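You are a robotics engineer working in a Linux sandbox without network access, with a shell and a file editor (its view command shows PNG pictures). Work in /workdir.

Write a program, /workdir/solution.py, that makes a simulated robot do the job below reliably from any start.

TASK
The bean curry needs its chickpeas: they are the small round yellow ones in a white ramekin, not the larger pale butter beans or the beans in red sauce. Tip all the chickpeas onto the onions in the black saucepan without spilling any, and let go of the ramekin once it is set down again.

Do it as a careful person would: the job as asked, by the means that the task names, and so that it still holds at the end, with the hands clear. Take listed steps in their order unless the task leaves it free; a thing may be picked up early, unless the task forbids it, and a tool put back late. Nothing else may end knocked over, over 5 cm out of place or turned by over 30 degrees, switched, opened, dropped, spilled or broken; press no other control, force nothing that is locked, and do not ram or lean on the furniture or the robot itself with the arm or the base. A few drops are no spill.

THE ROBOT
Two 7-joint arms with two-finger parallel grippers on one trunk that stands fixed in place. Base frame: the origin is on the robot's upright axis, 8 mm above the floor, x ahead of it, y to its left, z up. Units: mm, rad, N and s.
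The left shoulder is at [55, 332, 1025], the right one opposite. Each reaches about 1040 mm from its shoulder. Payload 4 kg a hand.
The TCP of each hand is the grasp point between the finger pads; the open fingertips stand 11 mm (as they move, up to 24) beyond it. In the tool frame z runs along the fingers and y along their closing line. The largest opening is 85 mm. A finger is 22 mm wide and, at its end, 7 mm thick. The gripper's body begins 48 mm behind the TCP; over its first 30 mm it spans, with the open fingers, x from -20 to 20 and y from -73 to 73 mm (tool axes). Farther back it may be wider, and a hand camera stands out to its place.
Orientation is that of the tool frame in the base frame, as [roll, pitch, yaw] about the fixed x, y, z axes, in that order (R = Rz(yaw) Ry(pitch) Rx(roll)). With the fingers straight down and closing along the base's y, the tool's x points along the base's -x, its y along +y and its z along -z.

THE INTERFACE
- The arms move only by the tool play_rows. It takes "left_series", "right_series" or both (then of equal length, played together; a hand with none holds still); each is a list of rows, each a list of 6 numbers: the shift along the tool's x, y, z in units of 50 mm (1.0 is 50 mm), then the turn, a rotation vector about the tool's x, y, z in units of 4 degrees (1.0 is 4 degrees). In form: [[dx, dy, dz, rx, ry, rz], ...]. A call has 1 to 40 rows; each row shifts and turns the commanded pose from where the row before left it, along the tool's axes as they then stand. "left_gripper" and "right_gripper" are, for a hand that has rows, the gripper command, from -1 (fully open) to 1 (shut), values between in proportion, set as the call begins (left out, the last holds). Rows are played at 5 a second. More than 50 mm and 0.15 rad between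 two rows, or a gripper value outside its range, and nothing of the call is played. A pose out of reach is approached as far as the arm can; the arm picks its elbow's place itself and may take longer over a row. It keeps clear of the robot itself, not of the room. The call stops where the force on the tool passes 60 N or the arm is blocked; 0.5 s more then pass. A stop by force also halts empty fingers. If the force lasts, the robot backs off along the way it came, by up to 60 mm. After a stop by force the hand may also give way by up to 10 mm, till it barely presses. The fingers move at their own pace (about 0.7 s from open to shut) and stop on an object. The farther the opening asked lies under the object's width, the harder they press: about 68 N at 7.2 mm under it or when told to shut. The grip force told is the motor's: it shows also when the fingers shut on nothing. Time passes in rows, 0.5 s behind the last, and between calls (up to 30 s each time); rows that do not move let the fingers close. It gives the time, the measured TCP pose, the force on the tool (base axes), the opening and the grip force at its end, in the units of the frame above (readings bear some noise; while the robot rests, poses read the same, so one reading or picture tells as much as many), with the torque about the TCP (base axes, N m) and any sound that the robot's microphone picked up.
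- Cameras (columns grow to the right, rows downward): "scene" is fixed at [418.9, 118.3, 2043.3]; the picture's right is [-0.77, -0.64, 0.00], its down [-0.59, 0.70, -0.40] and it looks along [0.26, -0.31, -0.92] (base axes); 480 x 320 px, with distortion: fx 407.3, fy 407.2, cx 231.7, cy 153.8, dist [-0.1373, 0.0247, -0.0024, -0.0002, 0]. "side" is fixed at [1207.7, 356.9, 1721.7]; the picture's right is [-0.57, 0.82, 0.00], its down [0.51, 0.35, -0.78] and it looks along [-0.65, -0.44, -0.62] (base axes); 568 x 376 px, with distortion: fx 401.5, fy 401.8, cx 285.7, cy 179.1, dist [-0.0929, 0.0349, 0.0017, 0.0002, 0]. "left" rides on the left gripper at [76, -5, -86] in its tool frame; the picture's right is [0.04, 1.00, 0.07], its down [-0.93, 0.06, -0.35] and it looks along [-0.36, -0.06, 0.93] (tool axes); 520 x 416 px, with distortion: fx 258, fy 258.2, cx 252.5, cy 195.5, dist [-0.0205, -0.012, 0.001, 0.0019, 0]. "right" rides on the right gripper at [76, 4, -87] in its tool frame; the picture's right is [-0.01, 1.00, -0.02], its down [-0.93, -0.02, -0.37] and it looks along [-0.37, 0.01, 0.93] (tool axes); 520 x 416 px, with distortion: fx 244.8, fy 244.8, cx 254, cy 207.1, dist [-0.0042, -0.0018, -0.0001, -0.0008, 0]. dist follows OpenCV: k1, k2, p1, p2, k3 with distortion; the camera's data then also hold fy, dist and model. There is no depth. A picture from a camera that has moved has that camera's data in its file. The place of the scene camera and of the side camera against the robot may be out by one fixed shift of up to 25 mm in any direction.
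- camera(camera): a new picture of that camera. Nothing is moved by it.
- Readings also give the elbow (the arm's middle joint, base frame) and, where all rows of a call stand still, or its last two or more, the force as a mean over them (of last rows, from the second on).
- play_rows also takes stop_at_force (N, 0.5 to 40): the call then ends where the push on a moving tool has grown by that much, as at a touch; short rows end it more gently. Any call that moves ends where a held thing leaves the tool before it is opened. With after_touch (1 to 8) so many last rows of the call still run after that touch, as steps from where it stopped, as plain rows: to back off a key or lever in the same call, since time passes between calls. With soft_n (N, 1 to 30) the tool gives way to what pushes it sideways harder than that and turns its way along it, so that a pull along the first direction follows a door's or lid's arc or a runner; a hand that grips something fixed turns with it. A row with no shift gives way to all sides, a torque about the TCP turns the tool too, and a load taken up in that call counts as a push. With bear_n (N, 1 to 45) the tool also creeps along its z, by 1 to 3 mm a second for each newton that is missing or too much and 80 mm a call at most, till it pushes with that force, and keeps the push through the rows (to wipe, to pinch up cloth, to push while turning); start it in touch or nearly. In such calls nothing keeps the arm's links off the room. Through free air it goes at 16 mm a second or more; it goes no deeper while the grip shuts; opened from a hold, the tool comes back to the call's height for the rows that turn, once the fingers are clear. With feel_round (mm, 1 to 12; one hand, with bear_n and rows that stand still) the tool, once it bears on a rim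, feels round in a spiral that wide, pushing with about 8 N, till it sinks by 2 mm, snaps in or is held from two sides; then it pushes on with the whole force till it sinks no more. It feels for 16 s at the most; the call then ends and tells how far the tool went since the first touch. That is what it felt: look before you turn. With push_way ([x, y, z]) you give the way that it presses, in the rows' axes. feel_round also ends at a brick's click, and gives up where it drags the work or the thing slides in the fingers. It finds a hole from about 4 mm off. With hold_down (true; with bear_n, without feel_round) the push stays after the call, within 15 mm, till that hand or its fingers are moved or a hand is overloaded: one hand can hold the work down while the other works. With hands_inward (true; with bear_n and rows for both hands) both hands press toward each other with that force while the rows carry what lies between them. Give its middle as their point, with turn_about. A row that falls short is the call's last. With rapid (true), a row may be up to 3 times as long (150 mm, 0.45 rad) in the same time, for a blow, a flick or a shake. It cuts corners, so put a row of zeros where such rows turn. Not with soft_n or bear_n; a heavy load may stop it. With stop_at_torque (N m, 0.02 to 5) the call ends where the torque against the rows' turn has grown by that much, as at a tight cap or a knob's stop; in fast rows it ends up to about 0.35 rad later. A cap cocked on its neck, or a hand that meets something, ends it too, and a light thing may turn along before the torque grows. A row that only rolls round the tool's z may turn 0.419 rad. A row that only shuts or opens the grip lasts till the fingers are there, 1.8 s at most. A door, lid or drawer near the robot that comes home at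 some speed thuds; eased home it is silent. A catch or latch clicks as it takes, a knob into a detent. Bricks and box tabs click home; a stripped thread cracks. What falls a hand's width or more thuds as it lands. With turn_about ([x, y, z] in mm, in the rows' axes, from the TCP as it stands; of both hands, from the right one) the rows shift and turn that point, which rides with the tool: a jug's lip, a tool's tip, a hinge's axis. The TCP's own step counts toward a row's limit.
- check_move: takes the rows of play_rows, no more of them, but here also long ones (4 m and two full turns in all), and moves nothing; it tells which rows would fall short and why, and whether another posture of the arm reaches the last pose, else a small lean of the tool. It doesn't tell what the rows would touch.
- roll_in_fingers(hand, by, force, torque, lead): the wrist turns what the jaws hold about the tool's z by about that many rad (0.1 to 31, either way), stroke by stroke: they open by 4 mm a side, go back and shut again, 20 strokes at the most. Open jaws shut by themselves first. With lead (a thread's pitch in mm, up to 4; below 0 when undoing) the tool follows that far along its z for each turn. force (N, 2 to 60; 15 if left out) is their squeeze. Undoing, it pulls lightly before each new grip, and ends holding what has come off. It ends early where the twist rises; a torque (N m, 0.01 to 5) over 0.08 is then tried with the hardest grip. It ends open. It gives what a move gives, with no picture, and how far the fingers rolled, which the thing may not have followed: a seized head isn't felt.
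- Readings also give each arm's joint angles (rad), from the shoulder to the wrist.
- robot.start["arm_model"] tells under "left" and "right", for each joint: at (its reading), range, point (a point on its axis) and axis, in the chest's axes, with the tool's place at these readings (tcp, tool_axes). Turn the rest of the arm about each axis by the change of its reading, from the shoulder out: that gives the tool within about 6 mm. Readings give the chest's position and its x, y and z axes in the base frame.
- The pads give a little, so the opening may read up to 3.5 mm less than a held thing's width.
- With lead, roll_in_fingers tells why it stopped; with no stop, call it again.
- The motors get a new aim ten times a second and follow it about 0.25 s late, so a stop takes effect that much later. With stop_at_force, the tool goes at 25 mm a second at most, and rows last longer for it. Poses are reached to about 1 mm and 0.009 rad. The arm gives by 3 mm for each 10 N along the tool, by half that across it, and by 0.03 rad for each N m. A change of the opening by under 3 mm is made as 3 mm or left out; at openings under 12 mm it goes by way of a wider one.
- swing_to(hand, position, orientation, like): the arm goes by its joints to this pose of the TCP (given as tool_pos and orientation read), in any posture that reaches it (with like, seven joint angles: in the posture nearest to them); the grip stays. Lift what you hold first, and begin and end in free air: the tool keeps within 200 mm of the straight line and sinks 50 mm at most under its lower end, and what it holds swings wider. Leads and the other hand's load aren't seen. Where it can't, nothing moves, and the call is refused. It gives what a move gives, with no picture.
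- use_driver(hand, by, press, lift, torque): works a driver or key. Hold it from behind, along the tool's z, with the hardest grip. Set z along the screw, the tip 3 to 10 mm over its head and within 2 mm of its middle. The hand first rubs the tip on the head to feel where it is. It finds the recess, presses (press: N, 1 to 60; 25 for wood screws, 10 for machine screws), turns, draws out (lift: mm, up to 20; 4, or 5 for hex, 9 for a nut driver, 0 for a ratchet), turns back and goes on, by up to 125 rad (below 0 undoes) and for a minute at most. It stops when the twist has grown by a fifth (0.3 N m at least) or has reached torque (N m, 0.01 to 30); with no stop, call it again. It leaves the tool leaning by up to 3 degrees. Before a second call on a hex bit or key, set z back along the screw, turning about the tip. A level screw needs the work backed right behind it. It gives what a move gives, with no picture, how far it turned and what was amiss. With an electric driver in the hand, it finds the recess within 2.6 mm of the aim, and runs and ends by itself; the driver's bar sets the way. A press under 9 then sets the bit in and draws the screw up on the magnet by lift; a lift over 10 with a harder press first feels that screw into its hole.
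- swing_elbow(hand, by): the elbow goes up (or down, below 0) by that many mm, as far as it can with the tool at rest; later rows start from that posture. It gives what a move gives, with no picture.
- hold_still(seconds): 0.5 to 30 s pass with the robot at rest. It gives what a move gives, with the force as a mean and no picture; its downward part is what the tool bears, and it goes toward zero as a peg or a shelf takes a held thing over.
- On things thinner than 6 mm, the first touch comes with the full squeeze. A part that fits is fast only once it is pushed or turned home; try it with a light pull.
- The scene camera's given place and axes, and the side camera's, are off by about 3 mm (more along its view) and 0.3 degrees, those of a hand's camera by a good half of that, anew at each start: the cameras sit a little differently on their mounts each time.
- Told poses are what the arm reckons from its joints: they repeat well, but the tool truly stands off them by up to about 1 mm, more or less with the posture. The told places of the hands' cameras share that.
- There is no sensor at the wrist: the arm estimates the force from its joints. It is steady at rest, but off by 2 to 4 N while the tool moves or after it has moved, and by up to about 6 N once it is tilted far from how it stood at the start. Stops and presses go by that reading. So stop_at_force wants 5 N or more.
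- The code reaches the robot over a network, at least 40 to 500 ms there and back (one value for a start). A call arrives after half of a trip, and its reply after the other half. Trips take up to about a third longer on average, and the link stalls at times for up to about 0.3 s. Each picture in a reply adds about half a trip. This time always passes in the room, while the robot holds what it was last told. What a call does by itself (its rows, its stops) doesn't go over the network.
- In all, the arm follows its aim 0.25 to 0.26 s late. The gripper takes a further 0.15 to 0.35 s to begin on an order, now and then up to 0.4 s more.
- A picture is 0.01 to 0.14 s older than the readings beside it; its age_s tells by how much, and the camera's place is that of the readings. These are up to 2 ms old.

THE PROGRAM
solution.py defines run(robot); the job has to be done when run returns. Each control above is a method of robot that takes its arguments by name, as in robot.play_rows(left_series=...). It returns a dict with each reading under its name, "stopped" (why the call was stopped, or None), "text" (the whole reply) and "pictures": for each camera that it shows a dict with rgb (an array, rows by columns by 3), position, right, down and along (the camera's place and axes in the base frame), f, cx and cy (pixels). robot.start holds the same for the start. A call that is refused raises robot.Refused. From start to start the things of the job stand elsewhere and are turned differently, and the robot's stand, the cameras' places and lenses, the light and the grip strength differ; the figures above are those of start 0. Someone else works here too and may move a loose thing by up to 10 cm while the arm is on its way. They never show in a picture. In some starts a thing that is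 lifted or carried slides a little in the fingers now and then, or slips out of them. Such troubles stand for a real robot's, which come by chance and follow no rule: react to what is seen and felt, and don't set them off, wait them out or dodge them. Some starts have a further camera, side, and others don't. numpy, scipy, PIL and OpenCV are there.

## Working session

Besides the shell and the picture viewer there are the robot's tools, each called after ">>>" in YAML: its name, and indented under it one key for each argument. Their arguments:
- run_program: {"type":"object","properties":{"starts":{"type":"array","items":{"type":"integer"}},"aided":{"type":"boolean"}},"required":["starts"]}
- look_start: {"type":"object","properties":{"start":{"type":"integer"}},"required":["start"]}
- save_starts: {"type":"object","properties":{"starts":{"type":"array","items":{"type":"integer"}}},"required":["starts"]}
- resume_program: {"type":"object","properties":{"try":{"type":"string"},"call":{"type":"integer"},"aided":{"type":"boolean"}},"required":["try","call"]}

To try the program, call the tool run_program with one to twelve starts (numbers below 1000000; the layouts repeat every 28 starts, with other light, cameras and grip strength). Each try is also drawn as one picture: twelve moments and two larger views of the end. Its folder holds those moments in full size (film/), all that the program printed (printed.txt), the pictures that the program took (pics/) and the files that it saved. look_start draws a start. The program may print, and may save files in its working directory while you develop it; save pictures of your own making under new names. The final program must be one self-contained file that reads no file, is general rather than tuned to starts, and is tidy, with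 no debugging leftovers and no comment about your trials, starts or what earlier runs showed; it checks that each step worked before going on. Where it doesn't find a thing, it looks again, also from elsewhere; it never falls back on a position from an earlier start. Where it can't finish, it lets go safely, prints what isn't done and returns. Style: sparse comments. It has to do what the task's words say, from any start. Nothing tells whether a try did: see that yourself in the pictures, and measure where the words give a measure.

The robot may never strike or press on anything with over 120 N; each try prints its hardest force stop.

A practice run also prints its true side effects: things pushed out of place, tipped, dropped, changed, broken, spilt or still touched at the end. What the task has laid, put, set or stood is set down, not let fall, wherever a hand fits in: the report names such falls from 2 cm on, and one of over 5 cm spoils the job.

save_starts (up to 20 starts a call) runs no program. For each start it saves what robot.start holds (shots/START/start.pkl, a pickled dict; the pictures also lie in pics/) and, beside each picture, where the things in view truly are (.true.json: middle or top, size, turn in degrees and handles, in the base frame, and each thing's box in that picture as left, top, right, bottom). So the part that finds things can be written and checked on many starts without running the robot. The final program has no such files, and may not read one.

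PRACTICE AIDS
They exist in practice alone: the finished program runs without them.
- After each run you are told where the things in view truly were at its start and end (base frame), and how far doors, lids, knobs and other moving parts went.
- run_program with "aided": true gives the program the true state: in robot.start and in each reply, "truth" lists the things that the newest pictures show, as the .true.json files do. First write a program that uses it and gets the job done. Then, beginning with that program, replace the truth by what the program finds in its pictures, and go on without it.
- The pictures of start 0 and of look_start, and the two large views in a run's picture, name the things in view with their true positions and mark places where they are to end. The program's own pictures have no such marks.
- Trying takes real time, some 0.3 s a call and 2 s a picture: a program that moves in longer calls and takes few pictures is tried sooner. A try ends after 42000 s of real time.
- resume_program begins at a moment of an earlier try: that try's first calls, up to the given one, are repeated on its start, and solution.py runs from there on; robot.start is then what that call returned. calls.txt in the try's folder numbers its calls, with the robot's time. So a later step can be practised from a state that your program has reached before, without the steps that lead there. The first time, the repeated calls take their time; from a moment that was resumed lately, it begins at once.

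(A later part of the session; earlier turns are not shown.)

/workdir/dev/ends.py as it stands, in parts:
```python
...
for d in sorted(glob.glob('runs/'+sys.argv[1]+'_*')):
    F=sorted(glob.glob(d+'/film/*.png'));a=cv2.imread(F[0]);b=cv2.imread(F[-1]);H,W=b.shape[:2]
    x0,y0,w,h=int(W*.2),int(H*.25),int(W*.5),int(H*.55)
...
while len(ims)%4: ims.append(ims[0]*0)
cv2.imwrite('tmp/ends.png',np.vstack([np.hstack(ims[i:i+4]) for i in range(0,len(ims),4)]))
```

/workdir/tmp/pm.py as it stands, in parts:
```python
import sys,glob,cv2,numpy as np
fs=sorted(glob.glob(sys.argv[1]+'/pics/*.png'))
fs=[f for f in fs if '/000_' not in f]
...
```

>>> run_program:
  starts: [1003,2041,3162,4087,5064,6336,7011,8129,9262,10192,11369,12491]

```text
start 1003: the program ran to its end; ended at 123 s after 56 calls; force stops 0; side effects: none; picture: runs/013_start1003/film.png
truly, at the start (base frame, mm): chickpea ramekin middle [849.0, 93.0, 933.0], turned 153.0 degrees; black saucepan middle [730.0, -222.0, 1020.0], turned -150.0 degrees; wooden spoon middle [745.0, -202.0, 1036.0], turned -12.0 degrees; small glass bowl middle [607.0, 280.0, 922.0], turned -74.0 degrees; small burner cap middle [763.0, -368.0, 928.0], turned -85.0 degrees; small burner crown middle [763.0, -368.0, 920.0], turned -85.0 degrees; large burner cap middle [740.0, -114.0, 929.0], turned 46.0 degrees; front right ring knob middle [773.0, -510.0, 922.0], turned to 0.0 degrees (shut 0.0, open 160.0); baked bean ramekin middle [704.0, 300.0, 933.0], turned -85.0 degrees; large burner crown middle [740.0, -114.0, 920.0], turned -85.0 degrees; white side plate middle [655.0, 124.0, 914.0], turned -85.0 degrees; teaspoon middle [677.0, -299.0, 760.0], turned 5.0 degrees; teaspoon middle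 [674.0, -261.0, 760.0], turned 5.0 degrees; front left ring knob middle [832.0, -504.0, 922.0], turned to 0.0 degrees (shut 0.0, open 160.0); narrow pan support middle [877.0, -346.0, 927.0], turned -85.0 degrees; spoon middle [667.0, -187.0, 761.0], turned 5.0 degrees
truly, at the end (base frame, mm): chickpea ramekin middle [857.0, 94.0, 933.0], turned 160.0 degrees; black saucepan middle [730.0, -222.0, 1020.0], turned -150.0 degrees; wooden spoon middle [745.0, -202.0, 1036.0], turned -12.0 degrees; hood light button middle [674.0, -445.0, 1644.0], slid to -0.0 (shut 0.0, open 2.0); small glass bowl middle [607.0, 280.0, 922.0], turned -74.0 degrees; hood fan button middle [680.0, -505.0, 1644.0], slid to -0.0 (shut 0.0, open 2.0)
truly, parts that move: front right ring knob turns from 0 (shut) to 160 (open) degrees: 0 at the start, 0 to 0 on the way, 0 at the end; front left ring knob turns from 0 (shut) to 160 (open) degrees: 0 at the start, 0 to 0 on the way, 0 at the end; hood light button slides from 0 (shut) to 2 (open) mm: -0 at the start, -0 to -0 on the way, -0 at the end; dishwasher start button slides from 0 (shut) to 2 (open) mm: -0 at the start, -0 to -0 on the way, -0 at the end; hood fan button slides from 0 (shut) to 2 (open) mm: -0 at the start, -0 to -0 on the way, -0 at the end; pepper mill head turns from 0 (shut) to 360 (open) degrees: -0 at the start, -0 to -0 on the way, -0 at the end; kettle lid turns from 0 (shut) to 82 (open) degrees: -0 at the start, -0 to -0 on the way, -0 at the end; back left ring knob turns from 0 (shut) to 160 (open) degrees: 0 at the start, 0 to 0 on the way, 0 at the end
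Done: the chickpeas are in the saucepan and the ramekin is back in its place.

start 2041: the program ran to its end; ended at 132 s after 55 calls; force stops 0; side effects: none; picture: runs/013_start2041/film.png
truly, at the start (base frame, mm): chickpea ramekin middle [842.0, 90.0, 938.0], turned 95.0 degrees; black saucepan middle [758.0, -240.0, 1025.0], turned -81.0 degrees; wooden spoon middle [745.0, -219.0, 1041.0], turned 57.0 degrees; small glass bowl middle [608.0, 272.0, 927.0], turned -95.0 degrees; small burner cap middle [749.0, -396.0, 933.0], turned -88.0 degrees; small burner crown middle [749.0, -396.0, 924.0], turned -88.0 degrees; large burner crown middle [742.0, -141.0, 924.0], turned -88.0 degrees; front right ring knob middle [750.0, -538.0, 926.0], turned to 0.0 degrees (shut 0.0, open 160.0); baked bean ramekin middle [730.0, 296.0, 938.0], turned -55.0 degrees; narrow pan support middle [864.0, -381.0, 932.0], turned -88.0 degrees; front left ring knob middle [809.0, -536.0, 926.0], turned to 0.0 degrees (shut 0.0, open 160.0); kitchen scale tare button middle [454.0, 711.0, 927.0], slid to -0.0 (shut 0.0, open 2.0); white side plate middle [673.0, 102.0, 918.0], turned -88.0 degrees; dishwasher start button middle [360.0, 601.0, 779.0], slid to -0.0 (shut 0.0, open 2.0)
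truly, at the end (base frame, mm): chickpea ramekin middle [846.0, 88.0, 938.0], turned 92.0 degrees; black saucepan middle [758.0, -240.0, 1025.0], turned -81.0 degrees; wooden spoon middle [744.0, -219.0, 1041.0], turned 56.0 degrees; small glass bowl middle [608.0, 272.0, 927.0], turned -95.0 degrees
truly, parts that move: front right ring knob turns from 0 (shut) to 160 (open) degrees: 0 at the start, 0 to 0 on the way, 0 at the end; front left ring knob turns from 0 (shut) to 160 (open) degrees: 0 at the start, 0 to 0 on the way, 0 at the end; kitchen scale tare button slides from 0 (shut) to 2 (open) mm: -0 at the start, -0 to -0 on the way, -0 at the end; dishwasher start button slides from 0 (shut) to 2 (open) mm: -0 at the start, -0 to -0 on the way, -0 at the end; pepper mill head turns from 0 (shut) to 360 (open) degrees: -0 at the start, -0 to -0 on the way, -0 at the end; kettle lid turns from 0 (shut) to 82 (open) degrees: -0 at the start, -0 to -0 on the way, -0 at the end; kettle switch turns from 0 (shut) to 14 (open) degrees: 0 at the start, 0 to 0 on the way, 0 at the end; cutlery drawer slides from 0 (shut) to 380 (open) mm: 0 at the start, 0 to 0 on the way, 0 at the end
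Done: the chickpeas are in the saucepan and the ramekin is back in its place.

start 3162: the program ran to its end; ended at 136 s after 55 calls; force stops 0; side effects: none; picture: runs/013_start3162/film.png
truly, at the start (base frame, mm): chickpea ramekin middle [868.0, 80.0, 929.0], turned 35.0 degrees; black saucepan middle [752.0, -226.0, 1016.0], turned -90.0 degrees; wooden spoon middle [742.0, -203.0, 1032.0], turned 47.0 degrees; small burner cap middle [734.0, -402.0, 923.0], turned -91.0 degrees; small burner crown middle [734.0, -402.0, 915.0], turned -91.0 degrees; small glass bowl middle [615.0, 237.0, 918.0], turned -86.0 degrees; large burner crown middle [737.0, -147.0, 915.0], turned -91.0 degrees; front right ring knob middle [729.0, -544.0, 917.0], turned to 0.0 degrees (shut 0.0, open 160.0); narrow pan support middle [850.0, -392.0, 923.0], turned -91.0 degrees; front left ring knob middle [788.0, -545.0, 917.0], turned to 0.0 degrees (shut 0.0, open 160.0); baked bean ramekin middle [735.0, 317.0, 929.0], turned -121.0 degrees; kitchen scale tare button middle [485.0, 716.0, 918.0], slid to -0.0 (shut 0.0, open 2.0)
truly, at the end (base frame, mm): chickpea ramekin middle [868.0, 80.0, 929.0], turned 37.0 degrees; black saucepan middle [752.0, -226.0, 1016.0], turned -90.0 degrees; small glass bowl middle [615.0, 237.0, 918.0], turned -86.0 degrees; baked bean ramekin middle [735.0, 317.0, 929.0], turned -121.0 degrees
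truly, parts that move: front right ring knob turns from 0 (shut) to 160 (open) degrees: 0 at the start, 0 to 0 on the way, 0 at the end; front left ring knob turns from 0 (shut) to 160 (open) degrees: 0 at the start, 0 to 0 on the way, 0 at the end; kitchen scale tare button slides from 0 (shut) to 2 (open) mm: -0 at the start, -0 to -0 on the way, -0 at the end; pepper mill head turns from 0 (shut) to 360 (open) degrees: -0 at the start, -0 to -0 on the way, -0 at the end; kettle lid turns from 0 (shut) to 82 (open) degrees: -0 at the start, -0 to -0 on the way, -0 at the end; kettle switch turns from 0 (shut) to 14 (open) degrees: 0 at the start, 0 to 0 on the way, 0 at the end; cutlery drawer slides from 0 (shut) to 380 (open) mm: 0 at the start, 0 to 0 on the way, 0 at the end
Done: the chickpeas are in the saucepan and the ramekin is back in its place.

start 4087: the program ran to its end; ended at 109 s after 56 calls; force stops 0; side effects: none; picture: runs/013_start4087/film.png
truly, at the start (base frame, mm): chickpea ramekin middle [788.0, 200.0, 926.0], turned 60.0 degrees; black saucepan middle [711.0, -150.0, 1013.0], turned -152.0 degrees; small glass bowl middle [604.0, 343.0, 915.0], turned -96.0 degrees; white side plate middle [627.0, 197.0, 907.0], turned -84.0 degrees; baked bean ramekin middle [676.0, 440.0, 926.0], turned -88.0 degrees; small burner cap middle [741.0, -293.0, 921.0], turned -84.0 degrees; wooden spoon middle [726.0, -130.0, 1029.0], turned -14.0 degrees; small burner crown middle [741.0, -293.0, 913.0], turned -84.0 degrees; front right ring knob middle [753.0, -435.0, 915.0], turned to 0.0 degrees (shut 0.0, open 160.0)
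truly, at the end (base frame, mm): chickpea ramekin middle [783.0, 197.0, 926.0], turned 62.0 degrees; black saucepan middle [711.0, -150.0, 1013.0], turned -152.0 degrees; wooden spoon middle [726.0, -130.0, 1029.0], turned -14.0 degrees; small glass bowl middle [604.0, 343.0, 915.0], turned -96.0 degrees
truly, parts that move: front right ring knob turns from 0 (shut) to 160 (open) degrees: 0 at the start, 0 to 0 on the way, 0 at the end; pepper mill head turns from 0 (shut) to 360 (open) degrees: -0 at the start, -0 to -0 on the way, -0 at the end; kettle lid turns from 0 (shut) to 82 (open) degrees: -0 at the start, -0 to -0 on the way, -0 at the end; cutlery drawer slides from 0 (shut) to 380 (open) mm: 0 at the start, 0 to 0 on the way, 0 at the end; back left ring knob turns from 0 (shut) to 160 (open) degrees: 0 at the start, 0 to 0 on the way, 0 at the end; back right ring knob turns from 0 (shut) to 160 (open) degrees: 0 at the start, 0 to 0 on the way, 0 at the end; front left ring knob turns from 0 (shut) to 160 (open) degrees: 0 at the start, 0 to 0 on the way, 0 at the end
Done: the chickpeas are in the saucepan and the ramekin is back in its place.

start 5064: the program ran to its end; ended at 113 s after 56 calls; force stops 0; side effects: none; picture: runs/013_start5064/film.png
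truly, at the start (base frame, mm): chickpea ramekin middle [863.0, 88.0, 928.0], turned 70.0 degrees; black saucepan middle [724.0, -227.0, 1015.0], turned -99.0 degrees; small glass bowl middle [619.0, 235.0, 917.0], turned -81.0 degrees; wooden spoon middle [718.0, -203.0, 1031.0], turned 39.0 degrees; small burner cap middle [716.0, -415.0, 923.0], turned -92.0 degrees; small burner crown middle [716.0, -415.0, 915.0], turned -92.0 degrees; baked bean ramekin middle [738.0, 283.0, 928.0], turned -87.0 degrees; kitchen scale tare button middle [488.0, 707.0, 918.0], slid to -0.0 (shut 0.0, open 2.0); large burner crown middle [724.0, -161.0, 915.0], turned -92.0 degrees; white side plate middle [670.0, 86.0, 909.0], turned -92.0 degrees; dishwasher start button middle [388.0, 603.0, 770.0], slid to -0.0 (shut 0.0, open 2.0)
truly, at the end (base frame, mm): chickpea ramekin middle [865.0, 90.0, 928.0], turned 60.0 degrees; black saucepan middle [724.0, -227.0, 1015.0], turned -99.0 degrees; wooden spoon middle [718.0, -203.0, 1031.0], turned 39.0 degrees; small burner cap middle [716.0, -415.0, 923.0], turned -92.0 degrees; small glass bowl middle [619.0, 235.0, 917.0], turned -81.0 degrees
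truly, parts that move: kitchen scale tare button slides from 0 (shut) to 2 (open) mm: -0 at the start, -0 to -0 on the way, -0 at the end; dishwasher start button slides from 0 (shut) to 2 (open) mm: -0 at the start, -0 to -0 on the way, -0 at the end; front right ring knob turns from 0 (shut) to 160 (open) degrees: 0 at the start, 0 to 0 on the way, 0 at the end; front left ring knob turns from 0 (shut) to 160 (open) degrees: 0 at the start, 0 to 0 on the way, 0 at the end; pepper mill head turns from 0 (shut) to 360 (open) degrees: -0 at the start, -0 to -0 on the way, -0 at the end; kettle lid turns from 0 (shut) to 82 (open) degrees: -0 at the start, -0 to -0 on the way, -0 at the end; kettle switch turns from 0 (shut) to 14 (open) degrees: 0 at the start, 0 to 0 on the way, 0 at the end; cutlery drawer slides from 0 (shut) to 380 (open) mm: 41 at the start, 41 to 41 on the way, 41 at the end
Done: the chickpeas are in the saucepan and the ramekin is back in its place.

start 6336: the program ran to its end; ended at 126 s after 55 calls; force stops 0; side effects: none; picture: runs/013_start6336/film.png
truly, at the start (base frame, mm): chickpea ramekin middle [772.0, 158.0, 929.0], turned -113.0 degrees; black saucepan middle [657.0, -199.0, 1016.0], turned 41.0 degrees; small glass bowl middle [507.0, 298.0, 918.0], turned -98.0 degrees; wooden spoon middle [646.0, -222.0, 1032.0], turned 179.0 degrees; baked bean ramekin middle [651.0, 345.0, 929.0], turned -27.0 degrees; white side plate middle [598.0, 147.0, 909.0], turned -87.0 degrees; small burner cap middle [687.0, -349.0, 923.0], turned -87.0 degrees; butter bean ramekin middle [722.0, 264.0, 929.0], turned -89.0 degrees; front right ring knob middle [693.0, -491.0, 917.0], turned to 0.0 degrees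 (shut 0.0, open 160.0); large burner cap middle [674.0, -94.0, 925.0], turned 44.0 degrees; large burner crown middle [674.0, -94.0, 915.0], turned -87.0 degrees
truly, at the end (base frame, mm): chickpea ramekin middle [770.0, 158.0, 929.0], turned -113.0 degrees; black saucepan middle [657.0, -199.0, 1016.0], turned 41.0 degrees; wooden spoon middle [646.0, -222.0, 1032.0], turned 179.0 degrees; small glass bowl middle [507.0, 298.0, 918.0], turned -98.0 degrees; small burner cap middle [687.0, -349.0, 923.0], turned -87.0 degrees; baked bean ramekin middle [651.0, 345.0, 929.0], turned -27.0 degrees
truly, parts that move: front right ring knob turns from 0 (shut) to 160 (open) degrees: 0 at the start, 0 to 0 on the way, 0 at the end; pepper mill head turns from 0 (shut) to 360 (open) degrees: -0 at the start, -0 to -0 on the way, -0 at the end; front left ring knob turns from 0 (shut) to 160 (open) degrees: 0 at the start, 0 to 0 on the way, 0 at the end; back left ring knob turns from 0 (shut) to 160 (open) degrees: 0 at the start, 0 to 0 on the way, 0 at the end; kettle lid turns from 0 (shut) to 82 (open) degrees: -0 at the start, -0 to -0 on the way, -0 at the end; back right ring knob turns from 0 (shut) to 160 (open) degrees: 0 at the start, 0 to 0 on the way, 0 at the end; cutlery drawer slides from 0 (shut) to 380 (open) mm: 0 at the start, 0 to 0 on the way, 0 at the end
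Done: the chickpeas are in the saucepan and the ramekin is back in its place.

start 7011: the program ran to its end; ended at 133 s after 55 calls; force stops 0; side effects: none; picture: runs/013_start7011/film.png
truly, at the start (base frame, mm): chickpea ramekin middle [755.0, 217.0, 922.0], turned -176.0 degrees; black saucepan middle [673.0, -140.0, 1009.0], turned 1.0 degrees; small glass bowl middle [503.0, 314.0, 911.0], turned -122.0 degrees; baked bean ramekin middle [622.0, 365.0, 922.0], turned -118.0 degrees; white side plate middle [573.0, 167.0, 902.0], turned -97.0 degrees; wooden spoon middle [650.0, -150.0, 1025.0], turned 138.0 degrees; small burner cap middle [696.0, -320.0, 917.0], turned -84.0 degrees; small burner crown middle [696.0, -320.0, 908.0], turned -84.0 degrees; butter bean ramekin middle [728.0, 330.0, 922.0], turned -84.0 degrees; front right ring knob middle [709.0, -462.0, 911.0], turned to 0.0 degrees (shut 0.0, open 160.0)
truly, at the end (base frame, mm): chickpea ramekin middle [756.0, 218.0, 922.0], turned -176.0 degrees; black saucepan middle [673.0, -140.0, 1009.0], turned 1.0 degrees; small glass bowl middle [503.0, 314.0, 911.0], turned -122.0 degrees; white side plate middle [573.0, 167.0, 902.0], turned -97.0 degrees; baked bean ramekin middle [622.0, 365.0, 922.0], turned -118.0 degrees; pepper mill head middle [816.0, 294.0, 999.0], turned to -0.0 degrees (shut 0.0, open 360.0); butter bean ramekin middle [728.0, 330.0, 922.0], turned -84.0 degrees
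truly, parts that move: front right ring knob turns from 0 (shut) to 160 (open) degrees: 0 at the start, 0 to 0 on the way, 0 at the end; pepper mill head turns from 0 (shut) to 360 (open) degrees: -0 at the start, -0 to -0 on the way, -0 at the end; front left ring knob turns from 0 (shut) to 160 (open) degrees: 0 at the start, 0 to 0 on the way, 0 at the end; kettle lid turns from 0 (shut) to 82 (open) degrees: -0 at the start, -0 to -0 on the way, -0 at the end; kettle switch turns from 0 (shut) to 14 (open) degrees: 0 at the start, 0 to 0 on the way, 0 at the end; cutlery drawer slides from 0 (shut) to 380 (open) mm: 0 at the start, 0 to 0 on the way, 0 at the end; back left ring knob turns from 0 (shut) to 160 (open) degrees: 0 at the start, 0 to 0 on the way, 0 at the end; back right ring knob turns from 0 (shut) to 160 (open) degrees: 0 at the start, 0 to 0 on the way, 0 at the end
Done: the chickpeas are in the saucepan and the ramekin is back in its place.

start 8129: the program ran to its end; ended at 116 s after 57 calls; force stops 0; side effects: none; picture: runs/013_start8129/film.png
truly, at the start (base frame, mm): chickpea ramekin middle [846.0, 15.0, 926.0], turned 171.0 degrees; black saucepan middle [677.0, -252.0, 1013.0], turned -77.0 degrees; small glass bowl middle [580.0, 284.0, 915.0], turned -115.0 degrees; wooden spoon middle [662.0, -232.0, 1029.0], turned 60.0 degrees; small burner cap middle [638.0, -416.0, 921.0], turned -94.0 degrees; small burner crown middle [638.0, -416.0, 912.0], turned -94.0 degrees; large burner crown middle [655.0, -162.0, 912.0], turned -94.0 degrees; front right ring knob middle [626.0, -558.0, 915.0], turned to 0.0 degrees (shut 0.0, open 160.0); baked bean ramekin middle [716.0, 296.0, 926.0], turned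 -91.0 degrees; white side plate middle [609.0, 86.0, 906.0], turned -94.0 degrees; kitchen scale tare button middle [449.0, 713.0, 916.0], slid to -0.0 (shut 0.0, open 2.0); front left ring knob middle [685.0, -562.0, 915.0], turned to 0.0 degrees (shut 0.0, open 160.0); narrow pan support middle [754.0, -413.0, 920.0], turned -94.0 degrees
truly, at the end (base frame, mm): chickpea ramekin middle [846.0, 13.0, 926.0], turned 175.0 degrees; black saucepan middle [677.0, -252.0, 1013.0], turned -77.0 degrees; small glass bowl middle [580.0, 284.0, 915.0], turned -115.0 degrees; white side plate middle [609.0, 86.0, 906.0], turned -94.0 degrees; baked bean ramekin middle [716.0, 296.0, 926.0], turned -91.0 degrees; front right ring knob middle [626.0, -558.0, 915.0], turned to 0.0 degrees (shut 0.0, open 160.0); small burner cap middle [638.0, -416.0, 921.0], turned -94.0 degrees
truly, parts that move: front right ring knob turns from 0 (shut) to 160 (open) degrees: 0 at the start, 0 to 0 on the way, 0 at the end; kitchen scale tare button slides from 0 (shut) to 2 (open) mm: -0 at the start, -0 to -0 on the way, -0 at the end; front left ring knob turns from 0 (shut) to 160 (open) degrees: 0 at the start, 0 to 0 on the way, 0 at the end; back left ring knob turns from 0 (shut) to 160 (open) degrees: 0 at the start, 0 to 0 on the way, 0 at the end; back right ring knob turns from 0 (shut) to 160 (open) degrees: 0 at the start, 0 to 0 on the way, 0 at the end; pepper mill head turns from 0 (shut) to 360 (open) degrees: -0 at the start, -0 to -0 on the way, -0 at the end; kettle lid turns from 0 (shut) to 82 (open) degrees: -0 at the start, -0 to -0 on the way, -0 at the end; kettle switch turns from 0 (shut) to 14 (open) degrees: 0 at the start, 0 to 0 on the way, 0 at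 the end
Done: the chickpeas are in the saucepan and the ramekin is back in its place.

start 9262: the program ran to its end; ended at 121 s after 55 calls; force stops 0; side effects: none; picture: runs/013_start9262/film.png
truly, at the start (base frame, mm): chickpea ramekin middle [804.0, 113.0, 922.0], turned 165.0 degrees; black saucepan middle [685.0, -178.0, 1009.0], turned -81.0 degrees; wooden spoon middle [672.0, -157.0, 1025.0], turned 57.0 degrees; small burner cap middle [694.0, -350.0, 917.0], turned -89.0 degrees; small glass bowl middle [567.0, 311.0, 911.0], turned -111.0 degrees; small burner crown middle [694.0, -350.0, 908.0], turned -89.0 degrees; front right ring knob middle [693.0, -492.0, 910.0], turned to 0.0 degrees (shut 0.0, open 160.0); front left ring knob middle [752.0, -492.0, 910.0], turned to 0.0 degrees (shut 0.0, open 160.0); baked bean ramekin middle [680.0, 346.0, 922.0], turned -88.0 degrees; narrow pan support middle [810.0, -338.0, 916.0], turned -89.0 degrees; white side plate middle [627.0, 149.0, 902.0], turned -89.0 degrees; back left ring knob middle [809.0, -491.0, 910.0], turned to 0.0 degrees (shut 0.0, open 160.0); wide pan support middle [807.0, -93.0, 916.0], turned -89.0 degrees
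truly, at the end (base frame, mm): chickpea ramekin middle [805.0, 116.0, 922.0], turned 166.0 degrees; black saucepan middle [685.0, -178.0, 1009.0], turned -81.0 degrees; small glass bowl middle [567.0, 311.0, 911.0], turned -111.0 degrees; white side plate middle [627.0, 149.0, 902.0], turned -89.0 degrees; baked bean ramekin middle [680.0, 346.0, 922.0], turned -88.0 degrees
truly, parts that move: front right ring knob turns from 0 (shut) to 160 (open) degrees: 0 at the start, 0 to 0 on the way, 0 at the end; front left ring knob turns from 0 (shut) to 160 (open) degrees: 0 at the start, 0 to 0 on the way, 0 at the end; back left ring knob turns from 0 (shut) to 160 (open) degrees: 0 at the start, 0 to 0 on the way, 0 at the end; pepper mill head turns from 0 (shut) to 360 (open) degrees: -0 at the start, -0 to -0 on the way, -0 at the end; kettle lid turns from 0 (shut) to 82 (open) degrees: -0 at the start, -0 to -0 on the way, -0 at the end; kettle switch turns from 0 (shut) to 14 (open) degrees: 0 at the start, 0 to 0 on the way, 0 at the end; cutlery drawer slides from 0 (shut) to 380 (open) mm: 0 at the start, 0 to 0 on the way, 0 at the end
Done: the chickpeas are in the saucepan and the ramekin is back in its place.

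start 10192: the program ran to its end; ended at 139 s after 56 calls; force stops 0; side effects: none; picture: runs/013_start10192/film.png
truly, at the start (base frame, mm): chickpea ramekin middle [835.0, 29.0, 921.0], turned 1.0 degrees; black saucepan middle [720.0, -269.0, 1008.0], turned 95.0 degrees; small glass bowl middle [616.0, 191.0, 910.0], turned -126.0 degrees; wooden spoon middle [731.0, -291.0, 1024.0], turned -128.0 degrees; baked bean ramekin middle [713.0, 253.0, 921.0], turned -105.0 degrees; kitchen scale tare button middle [471.0, 671.0, 911.0], slid to -0.0 (shut 0.0, open 2.0); small burner cap middle [716.0, -448.0, 916.0], turned -91.0 degrees; small burner crown middle [716.0, -448.0, 907.0], turned -91.0 degrees; large burner cap middle [721.0, -193.0, 917.0], turned 40.0 degrees; dishwasher start button middle [372.0, 565.0, 763.0], slid to -0.0 (shut 0.0, open 2.0); large burner crown middle [721.0, -193.0, 907.0], turned -91.0 degrees
truly, at the end (base frame, mm): chickpea ramekin middle [837.0, 31.0, 921.0], turned 2.0 degrees; black saucepan middle [720.0, -269.0, 1008.0], turned 95.0 degrees; wooden spoon middle [731.0, -291.0, 1024.0], turned -128.0 degrees; hood light button middle [620.0, -515.0, 1632.0], slid to -0.0 (shut 0.0, open 2.0)
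truly, parts that move: kitchen scale tare button slides from 0 (shut) to 2 (open) mm: -0 at the start, -0 to -0 on the way, -0 at the end; dishwasher start button slides from 0 (shut) to 2 (open) mm: -0 at the start, -0 to -0 on the way, -0 at the end; hood light button slides from 0 (shut) to 2 (open) mm: -0 at the start, -0 to -0 on the way, -0 at the end; front right ring knob turns from 0 (shut) to 160 (open) degrees: 0 at the start, 0 to 0 on the way, 0 at the end; front left ring knob turns from 0 (shut) to 160 (open) degrees: 0 at the start, 0 to 0 on the way, 0 at the end; pepper mill head turns from 0 (shut) to 360 (open) degrees: -0 at the start, -0 to -0 on the way, -0 at the end; kettle lid turns from 0 (shut) to 82 (open) degrees: -0 at the start, -0 to -0 on the way, -0 at the end; back left ring knob turns from 0 (shut) to 160 (open) degrees: 0 at the start, 0 to 0 on the way, 0 at the end
Done: the chickpeas are in the saucepan and the ramekin is back in its place.

start 11369: the program ran to its end; ended at 138 s after 55 calls; force stops 0; side effects: none; picture: runs/013_start11369/film.png
truly, at the start (base frame, mm): chickpea ramekin middle [798.0, -49.0, 929.0], turned -85.0 degrees; black saucepan middle [674.0, -333.0, 1016.0], turned -37.0 degrees; wooden spoon middle [650.0, -327.0, 1032.0], turned 100.0 degrees; small glass bowl middle [605.0, 218.0, 918.0], turned -145.0 degrees; small burner cap middle [640.0, -483.0, 924.0], turned -96.0 degrees; small burner crown middle [640.0, -483.0, 915.0], turned -96.0 degrees; large burner cap middle [669.0, -230.0, 925.0], turned 35.0 degrees; large burner crown middle [669.0, -230.0, 915.0], turned -96.0 degrees; kitchen scale tare button middle [503.0, 653.0, 918.0], slid to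 -0.0 (shut 0.0, open 2.0); dishwasher start button middle [394.0, 557.0, 770.0], slid to -0.0 (shut 0.0, open 2.0); baked bean ramekin middle [731.0, 215.0, 929.0], turned -117.0 degrees; teaspoon middle [571.0, -360.0, 756.0], turned -6.0 degrees; front right ring knob middle [621.0, -625.0, 917.0], turned to 0.0 degrees (shut 0.0, open 160.0); teaspoon middle [566.0, -399.0, 756.0], turned -6.0 degrees; spoon middle [579.0, -287.0, 757.0], turned -6.0 degrees; cutlery drawer middle [626.0, -287.0, 765.0], slid to 60.1 (shut 0.0, open 380.0)
truly, at the end (base frame, mm): chickpea ramekin middle [800.0, -49.0, 929.0], turned -84.0 degrees; black saucepan middle [674.0, -333.0, 1016.0], turned -37.0 degrees; small glass bowl middle [605.0, 218.0, 918.0], turned -145.0 degrees; wooden spoon middle [650.0, -327.0, 1032.0], turned 100.0 degrees; baked bean ramekin middle [731.0, 215.0, 929.0], turned -117.0 degrees; small burner cap middle [640.0, -483.0, 924.0], turned -96.0 degrees; small burner crown middle [640.0, -483.0, 915.0], turned -96.0 degrees
truly, parts that move: kitchen scale tare button slides from 0 (shut) to 2 (open) mm: -0 at the start, -0 to -0 on the way, -0 at the end; dishwasher start button slides from 0 (shut) to 2 (open) mm: -0 at the start, -0 to -0 on the way, -0 at the end; front right ring knob turns from 0 (shut) to 160 (open) degrees: 0 at the start, 0 to 0 on the way, 0 at the end; cutlery drawer slides from 0 (shut) to 380 (open) mm: 60.1 at the start, 60.1 to 60.1 on the way, 60.1 at the end; front left ring knob turns from 0 (shut) to 160 (open) degrees: 0 at the start, 0 to 0 on the way, 0 at the end; back left ring knob turns from 0 (shut) to 160 (open) degrees: 0 at the start, 0 to 0 on the way, 0 at the end; pepper mill head turns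 from 0 (shut) to 360 (open) degrees: -0 at the start, -0 to -0 on the way, -0 at the end; kettle lid turns from 0 (shut) to 82 (open) degrees: -0 at the start, -0 to -0 on the way, -0 at the end
Done: the chickpeas are in the saucepan and the ramekin is back in its place.

start 12491: the program ran to its end; ended at 137 s after 56 calls; force stops 0; side effects: none; picture: runs/013_start12491/film.png
truly, at the start (base frame, mm): chickpea ramekin middle [873.0, 69.0, 932.0], turned 64.0 degrees; black saucepan middle [747.0, -268.0, 1019.0], turned -167.0 degrees; small glass bowl middle [649.0, 281.0, 921.0], turned -58.0 degrees; wooden spoon middle [767.0, -253.0, 1035.0], turned -29.0 degrees; small burner cap middle [739.0, -411.0, 927.0], turned -91.0 degrees; small burner crown middle [739.0, -411.0, 918.0], turned -91.0 degrees; kitchen scale tare button middle [489.0, 706.0, 922.0], slid to -0.0 (shut 0.0, open 2.0); dishwasher start button middle [391.0, 600.0, 774.0], slid to -0.0 (shut 0.0, open 2.0); baked bean ramekin middle [774.0, 308.0, 932.0], turned -78.0 degrees
truly, at the end (base frame, mm): chickpea ramekin middle [873.0, 69.0, 932.0], turned 59.0 degrees; black saucepan middle [747.0, -268.0, 1019.0], turned -167.0 degrees; wooden spoon middle [767.0, -253.0, 1035.0], turned -29.0 degrees; small glass bowl middle [649.0, 281.0, 921.0], turned -58.0 degrees
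truly, parts that move: kitchen scale tare button slides from 0 (shut) to 2 (open) mm: -0 at the start, -0 to -0 on the way, -0 at the end; dishwasher start button slides from 0 (shut) to 2 (open) mm: -0 at the start, -0 to -0 on the way, -0 at the end; front right ring knob turns from 0 (shut) to 160 (open) degrees: 0 at the start, 0 to 0 on the way, 0 at the end; front left ring knob turns from 0 (shut) to 160 (open) degrees: 0 at the start, 0 to 0 on the way, 0 at the end; pepper mill head turns from 0 (shut) to 360 (open) degrees: -0 at the start, -0 to -0 on the way, -0 at the end; kettle lid turns from 0 (shut) to 82 (open) degrees: -0 at the start, -0 to -0 on the way, -0 at the end; back right ring knob turns from 0 (shut) to 160 (open) degrees: 0 at the start, 0 to 0 on the way, 0 at the end; back left ring knob turns from 0 (shut) to 160 (open) degrees: 0 at the start, 0 to 0 on the way, 0 at the end
Done: the chickpeas are in the saucepan and the ramekin is back in its place.
```

```bash
cd /workdir; ls runs/013_start1003/pics | grep png | tail -8 | tr '\n' ' '; cat > dev/ends2.py <<'E'
import sys,glob,cv2,numpy as np
ims=[]
for d in sorted(glob.glob('runs/'+sys.argv[1]+'_*'),key=lambda d:int(d.split('start')[1])):
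    b=cv2.imread(sorted(glob.glob(d+'/film/*.png'))[-1]);H,W=b.shape[:2]
    im=cv2.resize(b[int(H*.12):int(H*.9),int(W*.15):int(W*.82)],(480,350),interpolation=cv2.INTER_CUBIC)
    p=cv2.imread(sorted(glob.glob(d+'/pics/*.png'))[-2]);h,w=p.shape[:2]
    im[:140,-140:]=cv2.resize(p[int(h*.3):int(h*.3)+250,w//2-125:w//2+125],(140,140),interpolation=cv2.INTER_AREA)
    im=(255*(im/255.)**.7).astype(np.uint8)
    cv2.putText(im,d.split('start')[1],(5,20),0,.7,(255,255,255),2);ims.append(im)
while len(ims)%4: ims.append(ims[0]*0)
cv2.imwrite('tmp/ends.png',np.vstack([np.hstack(ims[i:i+4]) for i in range(0,len(ims),4)]))
E
python dev/ends2.py 013
```

```text
029_left.png 036_right.png 038_right.png 040_right.png 049_left.png 050_right.png 059_right.png 068_right.png 
```

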